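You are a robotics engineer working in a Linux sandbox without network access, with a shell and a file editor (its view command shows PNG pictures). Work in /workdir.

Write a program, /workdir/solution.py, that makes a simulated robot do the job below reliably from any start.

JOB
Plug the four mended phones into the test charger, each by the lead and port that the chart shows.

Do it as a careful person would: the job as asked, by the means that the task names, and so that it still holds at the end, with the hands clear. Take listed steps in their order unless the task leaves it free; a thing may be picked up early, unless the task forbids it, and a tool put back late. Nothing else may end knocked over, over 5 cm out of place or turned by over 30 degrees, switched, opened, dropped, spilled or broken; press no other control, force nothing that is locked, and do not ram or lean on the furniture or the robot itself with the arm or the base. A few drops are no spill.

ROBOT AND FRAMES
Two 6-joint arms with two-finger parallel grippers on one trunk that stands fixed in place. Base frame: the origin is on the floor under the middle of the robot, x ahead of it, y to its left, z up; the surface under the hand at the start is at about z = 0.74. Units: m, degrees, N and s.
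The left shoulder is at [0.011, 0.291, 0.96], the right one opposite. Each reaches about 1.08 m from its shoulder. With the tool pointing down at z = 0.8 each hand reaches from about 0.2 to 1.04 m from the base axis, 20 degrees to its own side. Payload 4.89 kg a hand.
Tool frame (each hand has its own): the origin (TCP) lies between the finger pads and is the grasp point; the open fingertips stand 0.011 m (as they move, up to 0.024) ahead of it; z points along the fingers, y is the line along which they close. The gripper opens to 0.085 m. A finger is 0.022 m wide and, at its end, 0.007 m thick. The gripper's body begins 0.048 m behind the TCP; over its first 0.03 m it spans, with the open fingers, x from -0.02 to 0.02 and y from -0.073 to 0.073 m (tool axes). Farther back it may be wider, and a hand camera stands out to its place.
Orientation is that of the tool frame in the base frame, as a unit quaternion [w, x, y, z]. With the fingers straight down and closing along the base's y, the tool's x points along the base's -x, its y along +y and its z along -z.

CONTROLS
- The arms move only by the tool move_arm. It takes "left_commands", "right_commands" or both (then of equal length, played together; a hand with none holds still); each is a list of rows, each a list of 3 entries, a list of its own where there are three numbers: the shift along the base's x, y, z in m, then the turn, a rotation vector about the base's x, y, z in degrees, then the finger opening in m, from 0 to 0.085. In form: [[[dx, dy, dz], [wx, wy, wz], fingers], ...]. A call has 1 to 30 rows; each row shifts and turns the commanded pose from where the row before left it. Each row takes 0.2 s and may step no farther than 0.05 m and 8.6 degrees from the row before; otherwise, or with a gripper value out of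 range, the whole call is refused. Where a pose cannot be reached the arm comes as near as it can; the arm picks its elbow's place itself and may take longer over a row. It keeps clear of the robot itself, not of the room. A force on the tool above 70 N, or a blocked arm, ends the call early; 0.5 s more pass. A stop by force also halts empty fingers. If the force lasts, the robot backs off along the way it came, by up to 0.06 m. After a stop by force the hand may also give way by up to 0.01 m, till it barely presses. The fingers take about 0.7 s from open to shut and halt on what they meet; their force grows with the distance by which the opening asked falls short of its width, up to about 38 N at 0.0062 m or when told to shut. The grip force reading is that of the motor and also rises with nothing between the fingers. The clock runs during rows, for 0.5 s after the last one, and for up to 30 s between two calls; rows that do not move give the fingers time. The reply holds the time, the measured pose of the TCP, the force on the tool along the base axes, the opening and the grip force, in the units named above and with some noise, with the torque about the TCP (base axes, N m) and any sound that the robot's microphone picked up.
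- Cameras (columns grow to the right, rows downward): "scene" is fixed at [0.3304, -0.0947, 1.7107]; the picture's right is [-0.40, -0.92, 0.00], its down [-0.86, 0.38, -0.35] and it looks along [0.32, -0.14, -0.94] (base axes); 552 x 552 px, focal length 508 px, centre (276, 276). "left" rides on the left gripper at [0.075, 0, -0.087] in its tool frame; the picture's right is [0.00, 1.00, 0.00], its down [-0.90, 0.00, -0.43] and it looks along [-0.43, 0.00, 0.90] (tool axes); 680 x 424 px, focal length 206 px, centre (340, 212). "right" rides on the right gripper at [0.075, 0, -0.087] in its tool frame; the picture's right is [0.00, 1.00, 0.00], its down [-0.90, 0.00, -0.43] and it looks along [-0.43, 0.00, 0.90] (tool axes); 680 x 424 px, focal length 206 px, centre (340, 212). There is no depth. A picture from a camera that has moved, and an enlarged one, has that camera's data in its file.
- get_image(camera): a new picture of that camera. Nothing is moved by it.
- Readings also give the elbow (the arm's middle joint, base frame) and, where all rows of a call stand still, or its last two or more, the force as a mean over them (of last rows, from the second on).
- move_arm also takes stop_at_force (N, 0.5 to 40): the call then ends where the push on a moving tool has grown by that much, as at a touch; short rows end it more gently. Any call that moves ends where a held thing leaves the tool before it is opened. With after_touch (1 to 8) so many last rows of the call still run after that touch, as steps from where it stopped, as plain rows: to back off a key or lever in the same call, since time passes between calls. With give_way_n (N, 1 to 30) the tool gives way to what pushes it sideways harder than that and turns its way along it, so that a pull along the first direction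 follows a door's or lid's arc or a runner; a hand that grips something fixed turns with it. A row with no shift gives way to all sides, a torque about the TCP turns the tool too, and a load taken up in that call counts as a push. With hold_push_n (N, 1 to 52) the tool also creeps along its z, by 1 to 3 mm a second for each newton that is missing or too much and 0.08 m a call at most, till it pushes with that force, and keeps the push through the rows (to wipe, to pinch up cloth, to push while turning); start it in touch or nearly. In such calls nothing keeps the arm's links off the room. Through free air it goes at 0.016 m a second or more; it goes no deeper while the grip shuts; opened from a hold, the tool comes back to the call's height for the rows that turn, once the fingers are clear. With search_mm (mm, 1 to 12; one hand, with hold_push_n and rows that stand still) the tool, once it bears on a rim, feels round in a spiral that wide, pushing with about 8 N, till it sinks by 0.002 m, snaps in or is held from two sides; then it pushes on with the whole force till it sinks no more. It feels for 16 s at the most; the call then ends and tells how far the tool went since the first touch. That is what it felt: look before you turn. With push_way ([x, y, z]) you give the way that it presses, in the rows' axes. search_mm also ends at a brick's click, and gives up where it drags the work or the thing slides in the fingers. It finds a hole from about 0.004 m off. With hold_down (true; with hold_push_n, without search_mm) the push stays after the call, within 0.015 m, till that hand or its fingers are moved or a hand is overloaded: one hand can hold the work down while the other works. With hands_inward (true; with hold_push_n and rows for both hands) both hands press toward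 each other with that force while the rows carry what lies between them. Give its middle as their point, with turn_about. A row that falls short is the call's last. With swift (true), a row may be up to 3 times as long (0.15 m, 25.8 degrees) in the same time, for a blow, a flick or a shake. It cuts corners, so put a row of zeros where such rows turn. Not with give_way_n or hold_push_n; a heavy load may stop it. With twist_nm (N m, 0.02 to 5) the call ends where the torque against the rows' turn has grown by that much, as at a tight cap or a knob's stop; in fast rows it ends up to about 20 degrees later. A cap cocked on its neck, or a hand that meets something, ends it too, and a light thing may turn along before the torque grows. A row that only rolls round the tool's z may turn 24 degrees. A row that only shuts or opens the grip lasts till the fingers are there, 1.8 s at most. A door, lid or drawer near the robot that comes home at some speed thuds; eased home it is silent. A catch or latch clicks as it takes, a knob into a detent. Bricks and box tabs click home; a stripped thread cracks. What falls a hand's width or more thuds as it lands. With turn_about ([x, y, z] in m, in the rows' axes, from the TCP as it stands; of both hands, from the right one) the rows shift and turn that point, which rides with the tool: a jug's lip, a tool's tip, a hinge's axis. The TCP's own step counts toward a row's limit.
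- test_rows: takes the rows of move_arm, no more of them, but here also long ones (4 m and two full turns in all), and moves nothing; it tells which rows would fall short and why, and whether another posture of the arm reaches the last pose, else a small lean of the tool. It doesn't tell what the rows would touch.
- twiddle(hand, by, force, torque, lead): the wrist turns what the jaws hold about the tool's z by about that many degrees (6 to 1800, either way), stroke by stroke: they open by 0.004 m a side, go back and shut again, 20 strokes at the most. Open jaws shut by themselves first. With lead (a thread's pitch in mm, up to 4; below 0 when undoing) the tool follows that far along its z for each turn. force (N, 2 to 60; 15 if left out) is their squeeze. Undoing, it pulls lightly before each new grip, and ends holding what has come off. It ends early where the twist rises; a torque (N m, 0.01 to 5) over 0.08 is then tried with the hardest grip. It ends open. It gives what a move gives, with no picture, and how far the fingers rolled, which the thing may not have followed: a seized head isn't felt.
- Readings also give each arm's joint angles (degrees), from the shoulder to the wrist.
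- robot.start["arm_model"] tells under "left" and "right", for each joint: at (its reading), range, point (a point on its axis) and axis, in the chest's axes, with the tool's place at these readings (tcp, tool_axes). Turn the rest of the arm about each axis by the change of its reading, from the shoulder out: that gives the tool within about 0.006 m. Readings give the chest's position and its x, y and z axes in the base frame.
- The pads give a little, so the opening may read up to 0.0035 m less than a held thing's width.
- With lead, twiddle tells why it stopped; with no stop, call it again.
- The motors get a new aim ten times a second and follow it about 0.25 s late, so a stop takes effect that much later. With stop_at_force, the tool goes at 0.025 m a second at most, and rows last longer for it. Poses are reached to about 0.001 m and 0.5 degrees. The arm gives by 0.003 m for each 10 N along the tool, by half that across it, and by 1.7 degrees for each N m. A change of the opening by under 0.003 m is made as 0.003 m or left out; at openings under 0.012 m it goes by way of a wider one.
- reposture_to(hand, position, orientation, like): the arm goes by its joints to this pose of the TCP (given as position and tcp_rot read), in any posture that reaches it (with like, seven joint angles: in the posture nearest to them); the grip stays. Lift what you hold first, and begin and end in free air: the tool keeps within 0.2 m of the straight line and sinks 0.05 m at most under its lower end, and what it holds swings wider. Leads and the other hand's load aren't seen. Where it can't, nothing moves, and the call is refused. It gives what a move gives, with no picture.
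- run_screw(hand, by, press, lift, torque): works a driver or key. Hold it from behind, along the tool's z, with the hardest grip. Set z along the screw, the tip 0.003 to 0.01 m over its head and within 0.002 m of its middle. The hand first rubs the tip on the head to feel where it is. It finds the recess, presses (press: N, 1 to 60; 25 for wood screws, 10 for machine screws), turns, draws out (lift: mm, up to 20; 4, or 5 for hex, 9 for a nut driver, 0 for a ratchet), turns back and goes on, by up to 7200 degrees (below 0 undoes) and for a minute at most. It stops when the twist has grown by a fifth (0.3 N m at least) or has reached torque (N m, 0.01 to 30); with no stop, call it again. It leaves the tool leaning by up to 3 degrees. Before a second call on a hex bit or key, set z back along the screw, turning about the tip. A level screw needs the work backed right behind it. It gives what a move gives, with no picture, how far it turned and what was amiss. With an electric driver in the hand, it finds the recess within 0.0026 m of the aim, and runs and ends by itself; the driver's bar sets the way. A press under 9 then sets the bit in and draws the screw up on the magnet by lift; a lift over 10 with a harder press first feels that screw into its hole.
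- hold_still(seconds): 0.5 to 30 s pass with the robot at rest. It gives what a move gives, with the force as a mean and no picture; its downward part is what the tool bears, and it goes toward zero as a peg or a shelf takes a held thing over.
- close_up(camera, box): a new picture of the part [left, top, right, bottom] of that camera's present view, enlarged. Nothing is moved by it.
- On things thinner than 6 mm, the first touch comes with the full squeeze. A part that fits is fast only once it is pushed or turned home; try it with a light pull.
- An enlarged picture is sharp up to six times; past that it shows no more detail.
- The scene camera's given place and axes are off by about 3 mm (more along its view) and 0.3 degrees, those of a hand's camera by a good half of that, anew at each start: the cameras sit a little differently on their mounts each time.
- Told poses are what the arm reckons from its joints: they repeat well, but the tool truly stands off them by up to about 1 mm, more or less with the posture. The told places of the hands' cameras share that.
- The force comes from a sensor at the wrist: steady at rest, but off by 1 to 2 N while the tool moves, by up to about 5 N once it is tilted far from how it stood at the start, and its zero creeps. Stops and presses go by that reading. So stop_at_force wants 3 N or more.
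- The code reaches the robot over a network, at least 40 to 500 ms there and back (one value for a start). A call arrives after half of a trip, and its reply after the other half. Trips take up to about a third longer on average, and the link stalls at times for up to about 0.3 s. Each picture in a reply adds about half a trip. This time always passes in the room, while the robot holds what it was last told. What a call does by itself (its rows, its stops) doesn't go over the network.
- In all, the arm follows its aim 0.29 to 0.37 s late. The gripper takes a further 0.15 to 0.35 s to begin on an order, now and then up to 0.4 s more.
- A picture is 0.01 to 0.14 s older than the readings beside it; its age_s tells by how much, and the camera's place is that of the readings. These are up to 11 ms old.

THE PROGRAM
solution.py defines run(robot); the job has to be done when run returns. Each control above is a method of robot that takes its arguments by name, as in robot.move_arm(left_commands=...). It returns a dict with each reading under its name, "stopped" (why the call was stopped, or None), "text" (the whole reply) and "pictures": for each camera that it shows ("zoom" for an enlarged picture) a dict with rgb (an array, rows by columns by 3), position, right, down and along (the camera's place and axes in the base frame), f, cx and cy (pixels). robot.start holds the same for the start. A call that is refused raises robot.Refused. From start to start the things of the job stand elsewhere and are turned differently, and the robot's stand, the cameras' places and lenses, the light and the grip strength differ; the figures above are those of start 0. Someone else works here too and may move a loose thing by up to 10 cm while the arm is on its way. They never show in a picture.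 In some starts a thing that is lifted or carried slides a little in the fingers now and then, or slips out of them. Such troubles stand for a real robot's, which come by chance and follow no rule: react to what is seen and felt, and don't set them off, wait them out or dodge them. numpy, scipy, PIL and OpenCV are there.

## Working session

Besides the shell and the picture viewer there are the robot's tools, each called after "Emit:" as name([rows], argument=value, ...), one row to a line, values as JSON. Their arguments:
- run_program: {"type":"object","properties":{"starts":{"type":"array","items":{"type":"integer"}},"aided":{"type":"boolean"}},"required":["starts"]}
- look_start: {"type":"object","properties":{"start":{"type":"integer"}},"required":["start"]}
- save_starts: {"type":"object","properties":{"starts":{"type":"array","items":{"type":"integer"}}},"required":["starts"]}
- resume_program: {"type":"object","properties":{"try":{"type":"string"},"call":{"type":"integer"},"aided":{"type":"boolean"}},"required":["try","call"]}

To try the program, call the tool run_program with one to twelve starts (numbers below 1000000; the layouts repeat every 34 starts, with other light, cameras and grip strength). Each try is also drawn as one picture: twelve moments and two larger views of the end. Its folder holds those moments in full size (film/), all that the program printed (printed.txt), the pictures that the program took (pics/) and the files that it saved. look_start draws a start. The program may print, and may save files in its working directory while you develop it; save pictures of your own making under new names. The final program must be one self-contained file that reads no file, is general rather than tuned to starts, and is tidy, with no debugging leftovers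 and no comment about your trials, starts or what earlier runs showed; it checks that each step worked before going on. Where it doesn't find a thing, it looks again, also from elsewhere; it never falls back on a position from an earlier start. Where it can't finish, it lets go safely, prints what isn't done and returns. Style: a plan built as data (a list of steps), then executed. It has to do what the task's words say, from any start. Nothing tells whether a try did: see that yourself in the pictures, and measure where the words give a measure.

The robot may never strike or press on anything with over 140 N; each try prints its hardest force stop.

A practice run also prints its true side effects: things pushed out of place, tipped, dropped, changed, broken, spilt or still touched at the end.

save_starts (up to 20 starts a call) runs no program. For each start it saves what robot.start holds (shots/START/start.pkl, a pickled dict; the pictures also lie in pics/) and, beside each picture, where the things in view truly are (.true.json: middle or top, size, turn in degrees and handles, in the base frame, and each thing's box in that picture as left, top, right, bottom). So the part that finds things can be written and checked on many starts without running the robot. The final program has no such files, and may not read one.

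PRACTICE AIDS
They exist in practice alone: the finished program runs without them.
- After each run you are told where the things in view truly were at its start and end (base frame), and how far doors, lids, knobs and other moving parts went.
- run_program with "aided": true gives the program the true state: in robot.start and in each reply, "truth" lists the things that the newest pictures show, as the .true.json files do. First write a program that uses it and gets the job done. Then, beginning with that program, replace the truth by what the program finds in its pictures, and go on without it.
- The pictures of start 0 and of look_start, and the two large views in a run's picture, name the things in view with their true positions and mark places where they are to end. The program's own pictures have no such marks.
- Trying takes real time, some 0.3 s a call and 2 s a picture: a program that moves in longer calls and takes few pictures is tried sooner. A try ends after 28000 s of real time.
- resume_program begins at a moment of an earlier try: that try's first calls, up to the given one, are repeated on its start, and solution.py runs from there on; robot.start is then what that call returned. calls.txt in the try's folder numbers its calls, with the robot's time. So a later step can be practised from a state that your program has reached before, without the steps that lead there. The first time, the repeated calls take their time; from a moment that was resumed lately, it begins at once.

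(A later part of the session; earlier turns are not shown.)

```bash
cd /workdir; df -h . | tail -1; ls runs/011_start0/pics runs/011_start0/film; du -sh runs/011_start0/*/ ; cat runs/011_start0/pics/*zoom*.json | head -40; grep -n "image\|close" runs/011_start0/calls.txt
```

```text
/dev/vda        252G  2.0G   80G   3% /
runs/011_start0/film:
00_0s.png
01_16s.png
02_27s.png
03_39s.png
04_51s.png
05_63s.png
06_68s.png
07_78s.png
08_89s.png
09_100s.png
10_127s.png
11_148s.png

runs/011_start0/pics:
000_left.json
000_left.png
000_right.json
000_right.png
000_scene.json
000_scene.png
025_left.json
025_left.png
026_zoom.json
026_zoom.png
027_zoom.json
027_zoom.png
081_zoom.json
081_zoom.png
086_zoom.json
086_zoom.png
089_zoom.json
089_zoom.png
095_zoom.json
095_zoom.png
098_zoom.json
098_zoom.png
099_zoom.json
099_zoom.png
2.5M	runs/011_start0/film/
5.0M	runs/011_start0/pics/
{"position": [0.8009, 0.2045, 0.9156], "right": [1.0, -0.0002, -0.0006], "down": [0.0007, 0.1337, 0.991], "along": [-0.0002, -0.991, 0.1337], "f": 1230.5, "cx": 331.0, "cy": 459.8, "age_s": 0.051}{"position": [0.6766, -0.1253, 0.8753], "right": [-0.0027, 1.0, -0.0042], "down": [-0.1752, 0.0037, 0.9846], "along": [0.9846, 0.0033, 0.1752], "f": 1230.5, "cx": 337.0, "cy": 250.8, "age_s": 0.027}{"position": [0.8009, 0.2046, 0.9156], "right": [1.0, -0.0001, -0.0006], "down": [0.0007, 0.1337, 0.991], "along": [-0.0001, -0.991, 0.1337], "f": 1230.5, "cx": 331.0, "cy": 459.8, "age_s": 0.02}{"position": [0.8008, 0.2046, 0.9157], "right": [1.0, -0.0001, -0.0004], "down": [0.0005, 0.1336, 0.991], "along": [-0.0001, -0.991, 0.1336], "f": 1230.5, "cx": 331.0, "cy": 459.8, "age_s": 0.032}{"position": [0.8009, 0.2046, 0.9156], "right": [1.0, -0.0001, -0.0006], "down": [0.0007, 0.1337, 0.991], "along": [-0.0001, -0.991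, 0.1337], "f": 1230.5, "cx": 331.0, "cy": 459.8, "age_s": 0.023}{"position": [0.8009, 0.2046, 0.9156], "right": [1.0, -0.0002, -0.0006], "down": [0.0007, 0.1337, 0.991], "along": [-0.0001, -0.991, 0.1337], "f": 1230.5, "cx": 331.0, "cy": 459.8, "age_s": 0.039}{"position": [0.8009, 0.2046, 0.9155], "right": [1.0, -0.0001, -0.0006], "down": [0.0007, 0.1337, 0.991], "along": [-0.0001, -0.991, 0.1337], "f": 1230.5, "cx": 331.0, "cy": 459.8, "age_s": 0.044}{"position": [0.6767, -0.124, 0.8738], "right": [-0.0007, 1.0, -0.0006], "down": [-0.1784, 0.0004, 0.984], "along": [0.984, 0.0008, 0.1784], "f": 1230.5, "cx": 337.0, "cy": 250.8, "age_s": 0.054}18:18 45.5 s get_image
19:19 46.0 s close_up
20:20 46.5 s close_up
64:64 101.5 s close_up
68:68 122.2 s close_up
71:71 125.9 s close_up
75:75 143.3 s close_up
78:78 147.0 s close_up
79:79 147.5 s close_up
```

```bash
cd /workdir && ls && cat src/a_head.py src/b_view.py
```

```text
base.py
dev.py
exp.py
grid.py
pics
runs
shots
solution.py
src
start0
tmp
"""Plug four phones into the test charger, each by the lead and port on the chart.

The right hand does the work.  It takes a lying plug with the tool leaning over the cord, so
that a turn of the wrist stands the plug on end above its socket, and pushes it home.  The wide
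plug of a lead goes into the charger first, then the slim one into the phone.
"""
from dataclasses import dataclass, field
from functools import cached_property
from itertools import permutations, product

import cv2
import numpy as np
from scipy import ndimage
from scipy.optimize import least_squares
from scipy.spatial import cKDTree
from scipy.spatial.transform import Rotation
from scipy.special import expit

X, Y, Z = np.eye(3)
TABLE_Z = 0.74

# Least and greatest hue, in degrees, and least saturation of each lead.
LEAD_COLOURS = {"yellow": (36, 68, 0.45), "blue": (205, 238, 0.42), "orange": (13, 36, 0.58), "red": (-6, 13, 0.46)}
# Red, green and blue of each phone, as shares of the white one's.
PHONE_COLOURS = {"white": (1, 1, 1), "pink": (0.95, 0.55, 0.68), "green": (0.25, 0.62, 0.4), "black": (0.2, 0.2, 0.2)}

# Sizes of the things, in metres.
CHARGER_SIZE = np.array([0.049, 0.188, 0.036])
PORT_PITCH = 0.044
PORT_BEHIND_MIDDLE = 0.003
PHONE_TOP = 0.146
RACK_PITCH = 0.082
PHONE_SIZE = np.array([0.014, 0.068, 0.14])
CORD_RADIUS = 0.0018
CORD_LENGTH = 0.29
FINGER_WIDTH = 0.022
FINGER_REACH = 0.024

HOVER = 0.075
ROW_TIME = 0.2
STILL = (np.zeros(3), np.zeros(3))


@dataclass(frozen=True)
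class PlugShape:
    """A plug in its own frame: x toward the tip, y across its width, origin mid-body.

    leans are the angles between the tool and the plug at which it may be held, the best first.
    """
    name: str
    body: tuple
    tip: tuple
    hole: tuple
    leans: tuple
    sleeve: float = 0.008


WIDE = PlugShape("wide", body=(0.025, 0.017, 0.009), tip=(0.010, 0.012, 0.0045), hole=(0.0056, 0.0132), leans=(60, 52, 44))
SLIM = PlugShape("slim", body=(0.0235, 0.013, 0.008), tip=(0.0065, 0.0083, 0.0026), hole=(0.0037, 0.0094), leans=(72, 64, 56))


class Trouble(Exception):
    """A step did not work."""


# ---------------------------------------------------------------- geometry

def unit(v):
    return v / np.linalg.norm(v, axis=-1, keepdims=True)


def turn(axis, degrees):
    return Rotation.from_rotvec(np.radians(degrees) * np.asarray(axis, float)).as_matrix()


def turn_between(first, second):
    """The rotation vector, in degrees about the base axes, from one orientation to another."""
    return np.degrees(Rotation.from_matrix(second @ first.T).as_rotvec())


def tool_frame(yaw, lean, roll=0.0):
    """The tool leaning from straight down toward the heading yaw; at roll 0 its camera is below."""
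    return turn(Z, yaw) @ turn(Y, -lean) @ np.diag([-1.0, 1.0, -1.0]) @ turn(Z, roll)


def heading_of(v):
    return np.degrees(np.arctan2(v[1], v[0]))


@dataclass
class Pose:
    p: np.ndarray
    R: np.ndarray

    def __matmul__(self, other):
        return Pose(self.p + self.R @ other.p, self.R @ other.R)

    def inverse(self):
        return Pose(-self.R.T @ self.p, self.R.T)

    def place(self, local):
        return np.asarray(local, float) @ self.R.T + self.p

    def local(self, points):
        return (np.asarray(points, float) - self.p) @ self.R

    def shifted(self, by):
        return Pose(self.p + by, self.R)

    def nudged(self, change):
        """Moved by six small numbers in its own frame: millimetres, then degrees."""
        return self @ Pose(np.asarray(change[:3]) / 1000, Rotation.from_rotvec(np.radians(change[3:6])).as_matrix())


@dataclass
class Box:
    pose: Pose
    size: np.ndarray

    def distance(self, points):
        beyond = np.abs(self.pose.local(points)) - self.size / 2
        return np.linalg.norm(np.maximum(beyond, 0), axis=-1) + np.minimum(beyond.max(axis=-1), 0)


# ---------------------------------------------------------------- pictures

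@dataclass
class Calibration:
    """Corrections of a camera: of its told place (see Pose.nudged) and of its colour cast."""
    mount: np.ndarray = field(default_factory=lambda: np.zeros(6))
    gains: np.ndarray = field(default_factory=lambda: np.ones(3))


class View:
    """A picture with its camera; blinds are boxes that hide what lies behind them."""

    def __init__(self, picture, calibration, blinds=()):
        self.rgb = (picture["rgb"] * calibration.gains).astype(np.float32)
        self.blinds = list(blinds)
        axes = np.array([picture["right"], picture["down"], picture["along"]], float).T
        self.told = Pose(np.array(picture["position"], float), Rotation.from_matrix(axes).as_matrix())
        self.camera = self.told.nudged(calibration.mount)
        self.f = float(picture["f"])
        self.centre = np.array([picture["cx"], picture["cy"]], float) - 0.5
        self._labels = None

    def project(self, points):
        local = self.camera.local(points)
        return self.centre + self.f * local[..., :2] / np.maximum(local[..., 2:], 1e-4)

    def rays(self, pixels):
        flat = (np.asarray(pixels, float) - self.centre) / self.f
        return unit(np.concatenate([flat, np.ones_like(flat[..., :1])], axis=-1) @ self.camera.R.T)

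    def on_plane(self, pixels, point, normal=Z):
        rays = self.rays(pixels)
        return self.camera.p + rays * ((point - self.camera.p) @ normal / (rays @ normal))[..., None]

    def shows(self, points, margin=0):
        pixels = self.project(points)
        return np.all((pixels >= margin) & (pixels <= np.array(self.rgb.shape[1::-1]) - 1 - margin), axis=-1)

    def sample(self, image, points, how=cv2.INTER_LINEAR):
        """The values of an image of this view at a two-dimensional grid of points."""
        return cv2.remap(image, self.project(points).astype(np.float32), None, how)

    def pixel_size(self, points):
        return self.camera.local(points)[..., 2] / self.f

    @cached_property
    def grey(self):
        return self.rgb.mean(axis=2)

    @cached_property
    def masks(self):
        """For each lead, the pixels of its colour."""
        hue, saturation, value = cv2.split(cv2.cvtColor(cv2.GaussianBlur(self.rgb, (0, 0), 0.7), cv2.COLOR_RGB2HSV))
        vivid = saturation * value > 16
        return {colour: vivid & ((hue - low) % 360 < high - low) & (saturation > least)
                for colour, (low, high, least) in LEAD_COLOURS.items()}

    def other_leads(self, colour):
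        return np.any([mask for name, mask in self.masks.items() if name != colour], axis=0)


def disc(radius):
    return cv2.getStructuringElement(cv2.MORPH_ELLIPSE, (2 * round(radius) + 1,) * 2)


def plane_grid(pose, half_x, half_y, step):
    """Points of the plane z = 0 of a pose; rows run along its x, columns along its y."""
    xs, ys = (step * np.arange(-round(half / step), round(half / step) + 1) for half in (half_x, half_y))
    gx, gy = np.meshgrid(xs, ys, indexing="ij")
    return pose.place(np.stack([gx, gy, np.zeros_like(gx)], axis=-1))


def peak(score, grid):
    """The place of a score map's maximum, between the grid's points, and its height."""
    row, column = np.unravel_index(np.argmax(score[1:-1, 1:-1]), np.subtract(score.shape, 2))
    row, column = row + 1, column + 1
    place = grid[row, column].copy()
    for before, after in (((row - 1, column), (row + 1, column)), ((row, column - 1), (row, column + 1))):
        bend = score[before] - 2 * score[row, column] + score[after]
        if bend < 0:
            place += (grid[after] - grid[before]) / 2 * np.clip((score[before] - score[after]) / (2 * bend), -1, 1)
    return place, float(score[row, column])
```

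```bash
cd /workdir && cat src/c_fixture.py
```

```text
# ---------------------------------------------------------------- charger, phones and chart

def charger_pattern(step):
    """The charger's top as a grey picture on the grid of plane_grid, about the ports' middle."""
    fine = 0.00025
    half = np.array([0.0255, 0.093])
    canvas = np.zeros((2 * np.round(half / fine) + 1).astype(int), np.uint8)

    def pixel(x, y):
        return int((half[1] - y) / fine), int((half[0] - x) / fine)

    for number in range(1, 5):
        y = (2.5 - number) * PORT_PITCH
        cv2.rectangle(canvas, pixel(0.0032, y + 0.007), pixel(-0.0032, y - 0.007), 90, 3)
        cv2.putText(canvas, str(number), pixel(-0.023, y + 0.0065), cv2.FONT_HERSHEY_SIMPLEX, 2.55, 255, 11)
    pattern = cv2.GaussianBlur(canvas[::-1, ::-1].astype(np.float32), (0, 0), step / fine)
    skip = round(step / fine)
    return pattern[::skip, ::skip]


def find_charger(view):
    """The middle of the row of ports, x away from the numbers; None where it is not in view."""
    step = 0.0015
    pattern = charger_pattern(step)
    rows, columns = np.array(pattern.shape) // 2
    middle = view.on_plane(np.array(view.rgb.shape[1::-1]) * [0.5, 0.4], (TABLE_Z + CHARGER_SIZE[2]) * Z)
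    whiteness = view.rgb.min(axis=2).astype(np.float32)
    best, best_score = None, 0.7
    for yaw in range(-45, 46, 3):
        frame = Pose(middle, turn(Z, yaw))
        grid = plane_grid(frame, 0.3, 0.42, step)
        score = cv2.matchTemplate(view.sample(whiteness, grid), pattern[:-4], cv2.TM_CCOEFF_NORMED)
        place, height = peak(score, grid[rows:, columns:])
        if height > best_score:
            best, best_score = Pose(place, frame.R), height
    return best


def socket_contrasts(view, grid, shape, step):
    """For each grid point as a socket's middle: by how much each side of the rim outshines the hole."""
    half = np.array(shape.hole) / 2
    offsets = plane_grid(Pose(np.zeros(3), np.eye(3)), *(half + 0.002), step)[..., :2]
    beyond = np.abs(offsets) - half
    image = view.sample(view.grey, grid)

    def band(middle, side):
        weight = np.exp(-0.5 * ((beyond.max(axis=-1) - middle) / 0.0003) ** 2) * side
        return cv2.filter2D(image, -1, (weight / weight.sum()).astype(np.float32))

    contrasts = []
    for axis in (0, 1):
        for sign in (-1, 1):
            side = (np.argmax(beyond, axis=-1) == axis) & (sign * offsets[..., axis] > 0)
            rim, hole = band(0.0005, side), band(-0.0008, side)
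            contrasts.append(np.maximum(rim - hole, 0) / (rim + hole + 30))
    return np.array(contrasts)


def socket_score(view, grid, shape, step):
    return np.prod(socket_contrasts(view, grid, shape, step), axis=0) ** 0.25


def spot_socket(view, guess, shape, reach=0.005):
    """The pixel of the socket that lies within reach of a guessed pose, or None."""
    if not view.shows(guess.p, margin=15) or unit(view.camera.p - guess.p)[2] < 0.2:
        return None
    step = 0.0002
    border = round(0.009 / step)
    grid = plane_grid(guess, reach + 0.009, reach + 0.009, step)
    score = socket_score(view, grid, shape, step)[border:-border, border:-border]
    place, height = peak(score, grid[border:-border, border:-border])
    inside = np.abs(guess.local(place)).max() < reach - 2 * step
    return view.project(place) if height > 0.06 and inside else None


def find_phone_sockets(views, charger):
    """The row of four sockets that the views show at the height of a phone's top, from left to right."""
    step = 0.0005
    middle = Pose(charger.place([0.09, 0, PHONE_TOP - CHARGER_SIZE[2]]), charger.R)
    grid = plane_grid(middle, 0.06, 0.22, step)
    total = sum(np.minimum(ndimage.maximum_filter(socket_score(view, grid, SLIM, step), size=13), 0.2) for view in views)
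    total = cv2.GaussianBlur(total, (0, 0), 2)
    pitch = round(RACK_PITCH / step)
    width = total.shape[1] - 3 * pitch
    rightmost, _ = peak(sum(np.sqrt(total[:, slot * pitch:slot * pitch + width]) for slot in range(4)), grid)
    return np.array([rightmost + slot * RACK_PITCH * charger.R[:, 1] for slot in (3, 2, 1, 0)])


def port_places(charger):
    return charger.place([[0, (2.5 - number) * PORT_PITCH, 0] for number in range(1, 5)])


def adjust_fixture(views, charger, phones):
    """Fit the charger, the phones' sockets and the camera's mount to the sockets in all views."""
    mount = np.zeros(6)
    for reach in (0.007, 0.003):
        sightings = []
        for view in views:
            view.camera = view.told.nudged(mount)
            for index, place in enumerate([*port_places(charger), *phones]):
                pixel = spot_socket(view, Pose(place, charger.R), WIDE if index < 4 else SLIM, reach)
                if pixel is not None:
                    sightings.append((view, index, pixel))
        if np.bincount([index for _, index, _ in sightings], minlength=8).min() < 2:
            return None

        def unpack(v):
            moved = charger.nudged([*v[6:9], 0, 0, v[9]])
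            rise = moved.p[2] + PHONE_TOP - CHARGER_SIZE[2] + v[10] / 1000
            return moved, np.column_stack([np.array(phones)[:, :2] + v[11:19].reshape(4, 2) / 1000, np.full(4, rise)])

        def misses(v):
            moved, tops = unpack(v)
            places = np.vstack([port_places(moved), tops])
            for view, slip in zip(views, v[19:].reshape(-1, 3)):
                view.camera = view.told.nudged(v[:6]).shifted(slip / 1000)
            seen = [(view.project(places[index]) - pixel) / 0.35 for view, index, pixel in sightings]
            return np.concatenate([*seen, v[:3] / 2.0, v[3:6] / 0.25, v[10:11] / 0.7, v[19:] / 0.3])

        fit = least_squares(misses, np.r_[mount, np.zeros(13 + 3 * len(views))], loss="soft_l1", diff_step=1e-3)
        mount = fit.x[:6]
        charger, phones = unpack(fit.x)
    if np.median(np.abs(fit.fun[:2 * len(sightings)])) > 2.5:
        return None
    for view in views:
        view.camera = view.told.nudged(mount)
    return charger, phones, mount


def colour_gains(view, charger):
    """The gains that make the table in front of the charger grey."""
    grid = plane_grid(Pose(charger.place([-0.14, 0, -CHARGER_SIZE[2]]), charger.R), 0.1, 0.2, 0.005)
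    table = np.median(view.sample(view.rgb, grid)[view.shows(grid)], axis=0)
    return table.mean() / table


def name_colours(samples):
    """Give each of four sampled colours the name of another phone."""
    shares = np.array(samples) / np.max(np.min(samples, axis=1))

    def misses(names):
        return np.linalg.norm(shares - [PHONE_COLOURS[name] for name in names], axis=1)

    names = min(permutations(PHONE_COLOURS), key=lambda names: np.sum(misses(names) ** 2))
    return names if misses(names).max() < 0.35 else None


def phone_colours(view, charger, sockets):
    """The colours of the phones under these sockets, from the strip over their labels."""
    faces = [Pose(socket - charger.R @ [PHONE_SIZE[0] / 2, 0, 0.014], charger.R @ turn(Y, 90)) for socket in sockets]
    return name_colours([np.median(view.sample(view.rgb, plane_grid(face, 0.006, 0.024, 0.002)), axis=(0, 1))
                         for face in faces])


def chart_bar(view, colour, charger):
    """The end pixels, port's end first, of the long straight bar of this colour behind the phones."""
    count, labels = cv2.connectedComponents(view.masks[colour].astype(np.uint8))
    best = None
    for label in range(1, count):
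        pixels = np.argwhere(labels == label)[:, ::-1].astype(float)
        if len(pixels) < 100:
            continue
        middle = pixels.mean(axis=0)
        _, spread, axes = np.linalg.svd(pixels - middle, full_matrices=False)
        along = (pixels - middle) @ axes[0]
        ends = middle + np.outer([along.min(), along.max()], axes[0])
        places = charger.local(view.on_plane(ends, charger.place([0.25, 0, 0]), charger.R[:, 0]))
        length = abs(places[0, 1] - places[1, 1])
        if spread[0] > 8 * spread[1] and length > 0.1 and places[:, 2].min() > 0 and (best is None or length > best[0]):
            best = length, ends[np.argsort(-places[:, 1])], places[:, 2].mean()
    return best and best[1:]


def read_chart(view, charger):
    """The chart's lines as (port, lead, phone); its ports are numbered from the top down."""
    bars = {colour: chart_bar(view, colour, charger) for colour in LEAD_COLOURS}
    if not all(bars.values()):
        return None
    leads = sorted(bars, key=lambda colour: -bars[colour][1])
    icons = []
    for lead in leads:
        start, end = bars[lead][0]
        middle = end + 0.05 * (end - start)
        icons.append(np.median(cv2.getRectSubPix(view.rgb, (5, 5), tuple(middle)), axis=(0, 1)))
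    phones = name_colours(icons)
    return phones and list(zip(range(1, 5), leads, phones))
```

```bash
cd /workdir && cat src/d_leads.py src/e_arm.py
```

```text
# ---------------------------------------------------------------- leads and plugs

@dataclass
class Plug:
    """A plug as seen; misfit is the share of its outline that the pictures contradict."""
    shape: PlugShape
    pose: Pose
    misfit: float

    @property
    def tip(self):
        return self.pose.place([self.shape.body[0] / 2 + self.shape.tip[0], 0, 0])


def covered_parts(view, colour, pixel_size):
    """The pixels where other leads cross over this one."""
    closed = cv2.morphologyEx(view.masks[colour].astype(np.uint8), cv2.MORPH_CLOSE, disc(0.005 / pixel_size))
    return (closed > 0) & view.other_leads(colour)


def thickness_map(view, colour, pixel_size):
    """For each pixel, how many pixels it lies inside the lead's outline."""
    whole = view.masks[colour] | covered_parts(view, colour, pixel_size)
    whole = cv2.morphologyEx(whole.astype(np.uint8), cv2.MORPH_CLOSE, disc(1))
    return cv2.distanceTransform(whole, cv2.DIST_L2, cv2.DIST_MASK_PRECISE)


def lead_points(views, colour, focus):
    """Points along a lead's middle, each with the radius of the ball that fits there in all views."""
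    maps = [thickness_map(view, colour, view.pixel_size(focus)) for view in views]
    heights = np.arange(TABLE_Z, TABLE_Z + 0.25, 0.0015)
    found = []
    for view, thickness in zip(views, maps):
        ridge = (thickness >= ndimage.maximum_filter(thickness, 3) - 0.5) & (thickness > 1)
        pixels = np.argwhere(ridge)[:, ::-1]
        pixels = pixels[::1 + len(pixels) // 1500]
        if len(pixels) == 0:
            return np.zeros((0, 3)), np.zeros(0)
        rays = view.rays(pixels)
        along = view.camera.p + rays[:, None] * ((heights - view.camera.p[2]) / rays[:, 2:])[..., None]
        radii = np.array([other.sample(inside, along) * other.pixel_size(along) for other, inside in zip(views, maps)])
        best = np.argmax(radii.min(axis=0) + 0.1 * radii.mean(axis=0), axis=1)
        index = np.arange(len(pixels))
        found.append(np.column_stack([along[index, best], radii.min(axis=0)[index, best]]))
    found = np.vstack(found)
    found = found[found[:, 3] > 0.0009]
    return found[:, :3], found[:, 3]


def thick_spots(points, radii):
    """The middles of the places where a lead is thick enough to be a plug, the thickest first."""
    spots = []
    for index in np.argsort(-radii):
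        if radii[index] < 0.003:
            break
        if all(np.linalg.norm(points[index] - spot) > 0.016 for spot in spots):
            near = (np.linalg.norm(points - points[index], axis=1) < 0.012) & (radii > 0.8 * radii[index])
            spots.append(points[near].mean(axis=0))
    return spots


def ray_gaps(origin, rays, half, rounding):
    """By how much rays miss a rounded box, all in the box's frame; negative where they hit it."""
    core = np.asarray(half) - rounding
    gaps = [(np.abs(origin[j] * rays[:, k] - origin[k] * rays[:, j]) - core[j] * np.abs(rays[:, k])
             - core[k] * np.abs(rays[:, j])) / (np.hypot(rays[:, j], rays[:, k]) + 1e-9)
            for j, k in ((1, 2), (2, 0), (0, 1))]
    return np.max(gaps, axis=0) - rounding


def outline_gaps(shape, pose, view, rays):
    """By how much a view's rays miss the coloured part of a plug: its body and its sleeve."""
    origin, rays = pose.local(view.camera.p), rays @ pose.R
    body = ray_gaps(origin, rays, np.divide(shape.body, 2), 0.0015)
    sleeve = ray_gaps(origin + shape.body[0] / 2 * X, rays, (shape.sleeve + 0.001, 0.0025, 0.0025), 0.0024)
    return np.minimum(body, sleeve)


def plug_pixels(view, colour, shape, pose):
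    """The unhidden rays of a view about a plug, and how far each shows the lead's colour."""
    size = view.pixel_size(pose.p)
    stride = max(1, int(0.0004 / size))
    offsets = stride * np.arange(-round(0.026 / size / stride), round(0.026 / size / stride) + 1)
    pixels = np.stack(np.meshgrid(offsets, offsets), axis=-1).reshape(-1, 2) + view.project(pose.p).round().astype(int)
    pixels = pixels[np.all((pixels >= 0) & (pixels < view.rgb.shape[1::-1]), axis=1)]
    columns, rows = pixels.T
    rays = view.rays(pixels)
    seen = ~cv2.dilate(view.other_leads(colour).astype(np.uint8), disc(1)).astype(bool)[rows, columns]
    blinds = list(view.blinds)
    if pose.local(view.camera.p)[0] > shape.body[0] / 2:
        blinds.append(Box(pose.shifted(pose.R[:, 0] * (shape.body[0] + shape.tip[0]) / 2), np.array(shape.tip)))
    for box in blinds:
        seen &= ray_gaps(box.pose.local(view.camera.p), rays @ box.pose.R, box.size / 2, 0) > 0.0005
    share = cv2.GaussianBlur(view.masks[colour].astype(np.float32), (0, 0), 0.7 * stride)
    return rays[seen], share[rows, columns][seen]


def outline_misfit(views, colour, shape, pose):
    """The share of a plug's outline that each view contradicts; nan where it is hidden."""
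    shares = []
    for view in views:
        rays, share = plug_pixels(view, colour, shape, pose)
        gaps = outline_gaps(shape, pose, view, rays)
        inside, near = gaps < 0, gaps < 0.0025
        shares.append(np.sum((inside != (share > 0.5)) & near) / inside.sum() if inside.sum() > 40 else np.nan)
    return np.array(shares)


def fit_plug(views, colour, shape, pose, bands=(0.005, 0.002, 0.001)):
    """Move a plug from a guessed pose till its outline agrees with all views."""
    for band in bands:
        samples = []
        for view in views:
            rays, share = plug_pixels(view, colour, shape, pose)
            near = np.flatnonzero(np.abs(outline_gaps(shape, pose, view, rays)) < band + view.pixel_size(pose.p))
            near = near[::1 + len(near) // 1200]
            samples.append((view, rays[near], share[near], max(band / 6, 0.5 * view.pixel_size(pose.p))))

        def misses(change):
            moved = pose.nudged(change)
            return np.concatenate([change / [4, 4, 4, 15, 15, 15], *(
                expit(-outline_gaps(shape, moved, view, rays) / soft) - share for view, rays, share, soft in samples)])

        pose = pose.nudged(least_squares(misses, np.zeros(6), x_scale=[1, 1, 1, 5, 5, 5], max_nfev=15, ftol=1e-4).x)
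    misfits = outline_misfit(views, colour, shape, pose)
    return Plug(shape, pose, float(np.nanmean(misfits)) if np.isfinite(misfits).sum() >= 2 else 1.0)


def plug_at(views, colour, points, spot):
    """The plug, of either kind, that best explains a thick spot of a lead."""
    distance = np.linalg.norm(points - spot, axis=1)
    axis = np.linalg.svd(points[distance < 0.022] - spot, full_matrices=False)[2][0]
    behind = (points[(distance > 0.014) & (distance < 0.03)] - spot) @ axis
    axis = -axis if np.sum(np.sign(behind)) > 0 else axis
    across = unit(np.cross(Z + 0.01 * X, axis))
    best = []
    for shape in (WIDE, SLIM):
        rough = [fit_plug(views, colour, shape, Pose(spot, np.column_stack(
            [way * axis, way * across, np.cross(axis, across)]) @ turn(X, roll)), bands=(0.005,))
            for way, roll in ((1, 0), (1, 60), (1, -60), (-1, 0))]
        rough.sort(key=lambda plug: plug.misfit)
        best += [fit_plug(views, colour, shape, plug.pose, bands=(0.002, 0.001)) for plug in rough[:2]]
    return min(best, key=lambda plug: plug.misfit)


# ---------------------------------------------------------------- arms

class ArmModel:
    """The kinematics of one arm, from its description in the first readings."""
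    JOINTS = [0, 1, 3, 4, 5, 6]
    ELBOW_UP = np.array([0.0, 30, 90, 160, 90, 0])

    def __init__(self, start, side):
        model = start["arm_model"][side]
        chest = Pose(np.array(start["chest position"]), np.array(start["chest axes"]).T)
        self.rest = np.array(model["at"])[self.JOINTS]
        self.limits = np.array(model["range"])[self.JOINTS]
        self.points = chest.place(np.array(model["point"])[self.JOINTS])
        self.axes = unit(np.array(model["axis"])[self.JOINTS] @ chest.R.T)
        self.tool = chest @ Pose(np.array(model["tcp"]), Rotation.from_matrix(np.array(model["tool_axes"]).T).as_matrix())

    def forward(self, joints):
        """The tool's pose, and a point and the direction of each joint's axis."""
        link, points, axes = Pose(np.zeros(3), np.eye(3)), [], []
        turns = Rotation.from_rotvec(self.axes * np.radians(joints - self.rest)[:, None]).as_matrix()
        for point, axis, rotation in zip(self.points, self.axes, turns):
            points.append(link.place(point))
            axes.append(link.R @ axis)
            link = link @ Pose(point - rotation @ point, rotation)
        return link @ self.tool, np.array(points), np.array(axes)

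    def solve(self, goal):
        """The joint angles for a pose, or None; the last one may lie beyond its limit."""
        joints = self.ELBOW_UP.copy()
        for _ in range(50):
            tool, points, axes = self.forward(joints)
            miss = np.r_[goal.p - tool.p, 0.3 * np.cross(tool.R[:, 2], goal.R[:, 2])]
            if np.linalg.norm(miss) < 2e-4:
                joints[5] += turn_between(tool.R, goal.R) @ tool.R[:, 2]
                joints[5] = (joints[5] + 180) % 360 - 180
                within = (joints > self.limits[:, 0] + 3) & (joints < self.limits[:, 1] - 3)
                return joints if within[:5].all() else None
            across = np.eye(3) - np.outer(tool.R[:, 2], tool.R[:, 2])
            jacobian = np.vstack([np.cross(axes, tool.p - points).T, 0.3 * across @ axes.T])[:, :5]
            change = np.linalg.solve(jacobian.T @ jacobian + 1e-5 * np.eye(5), jacobian.T @ miss)
            joints[:5] += np.degrees(change * min(1, 0.35 / np.abs(change).max()))
        return None

    def nearest_roll(self, goal):
        """The pose rolled about the tool's z, if need be, into the last joint's range; and its joints."""
        joints = self.solve(goal)
        if joints is None:
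            return None, None
        roll = np.clip(joints[5], *(self.limits[5] + [1.5, -1.5])) - joints[5]
        return Pose(goal.p, goal.R @ turn(Z, roll)), joints + roll * np.eye(6)[5]


def finger_boxes(tool, opening):
    """The two fingers, the one toward the tool's y first."""
    return [Box(tool.shifted(tool.R @ [0, side * (opening / 2 + 0.005), FINGER_REACH - 0.025]),
                np.array([FINGER_WIDTH, 0.01, 0.05])) for side in (1, -1)]


class Arm:
    """One arm with its gripper and its camera."""

    def __init__(self, robot, side):
        self.robot, self.side = robot, side
        self.model = ArmModel(robot.start, side)
        self.reading = robot.start
        self.opening = min(self.width, 0.085)
        self.calibration = Calibration()
        self.lens = View(robot.start["pictures"][side], self.calibration)
        self.camera = self.pose.inverse() @ self.lens.told

    @property
    def pose(self):
        w, *xyz = self.reading[f"{self.side}_tcp_rot"]
        return Pose(np.array(self.reading[f"{self.side}_position"]), Rotation.from_quat([*xyz, w]).as_matrix())

    @property
    def width(self):
        return self.reading[f"{self.side}_width"]

    @property
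    def joints(self):
        return np.array(self.reading[f"{self.side}_joint angles"])[ArmModel.JOINTS]

    def heard(self, sound):
        return sound in str(self.reading.get("heard"))

    def play(self, steps, **options):
        """Run (shift, turn) steps; tell whether something stopped them."""
        rows = [[np.asarray(shift, float).tolist(), np.asarray(rotation, float).tolist(), float(self.opening)]
                for shift, rotation in steps]
        for first in range(0, len(rows), 30):
            try:
                self.reading = self.robot.move_arm(**{f"{self.side}_commands": rows[first:first + 30]}, **options)
            except self.robot.Refused as refusal:
                raise Trouble(f"a move was refused: {refusal}") from None
            if self.reading.get("heard") or self.reading["stopped"]: note("  arm", self.reading.get("heard"), str(self.reading["stopped"])[:110])  #dbg
            if self.reading["stopped"]:
                return True
        return False

    def orientations_to(self, goal, count):
        """Orientations on the way to a pose; large turns go the way that the joints allow."""
        start = self.pose.R
        whole = turn_between(start, goal.R)
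        if np.linalg.norm(whole) < 30:
            count = max(count, int(np.linalg.norm(whole) / 7) + 1)
            return [Rotation.from_rotvec(np.radians(whole) * k / count).as_matrix() @ start for k in range(1, count + 1)]
        _, end = self.model.nearest_roll(goal)
        if end is None:
            raise Trouble("a pose is out of reach")
        while True:
            way = [self.model.forward(joints)[0].R for joints in np.linspace(self.joints, end, count + 1)[1:-1]] + [goal.R]
            if max(np.linalg.norm(turn_between(*pair)) for pair in zip([start, *way], way)) < 8:
                return way
            count += 2

    def move(self, goal, speed=0.2, opening=None, guard=None):
        """Go straight to a pose; with a guard, stop where the force grows by that much."""
        if opening is not None:
            self.opening = opening
        start = self.pose
        way = self.orientations_to(goal, int(np.linalg.norm(goal.p - start.p) / (speed * ROW_TIME)) + 1)
        steps = [((goal.p - start.p) / len(way), turn_between(*pair)) for pair in zip([start.R, *way], way)]
        stopped = self.play(steps + [STILL], **({"stop_at_force": guard} if guard else {}))
        if stopped or np.linalg.norm(goal.p - self.pose.p) > 0.008:
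            note("  short", goal.p, self.pose.p, self.joints)  #dbg
            raise Trouble(f"the {self.side} hand was held up on its way")

    def shift(self, by, **options):
        self.move(self.pose.shifted(np.asarray(by, float)), **options)

    def settle(self, goal, speed=0.08):
        """Go to a pose and correct what is left, as nearly as the arm can."""
        self.move(goal, speed)
        for _ in range(4):
            if np.linalg.norm((goal.p - self.pose.p) * [1, 1, 0.4]) < 0.0005:
                break
            self.play([(0.8 * (goal.p - self.pose.p), np.zeros(3))])

    def feel(self, by, force, speed):
        """Creep along a line till the force grows by so much; tell whether it did."""
        count = int(np.linalg.norm(by) / (speed * ROW_TIME)) + 1
        return self.play([(np.asarray(by) / count, np.zeros(3))] * count, stop_at_force=force)

    def grip(self, opening):
        self.opening = opening
        self.play([STILL] * 3)

    def aim_camera(self, place, orientation, **options):
        """Bring the camera to a place, with the tool in this orientation."""
        self.move(Pose(place - orientation @ self.camera.p, orientation), **options)

    def picture(self):
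        return View(self.robot.get_image(camera=self.side)["pictures"][self.side], self.calibration)

    def close_up(self, target, half_height):
        """An enlarged picture that shows so much to either side of a point, or a little more."""
        self.lens.camera = self.pose @ self.camera
        size = np.array(self.lens.rgb.shape[1::-1])
        half = size * np.clip(half_height / self.lens.pixel_size(target) / size[1], 1 / 12, 1 / 2)
        middle = np.clip(self.lens.project(target), half, size - half)
        box = np.round([*(middle - half), *(middle + half)]).astype(int).tolist()
        picture = self.robot.close_up(camera=self.side, box=box)["pictures"]["zoom"]
        return View(picture, self.calibration, finger_boxes(self.pose, self.width))
```

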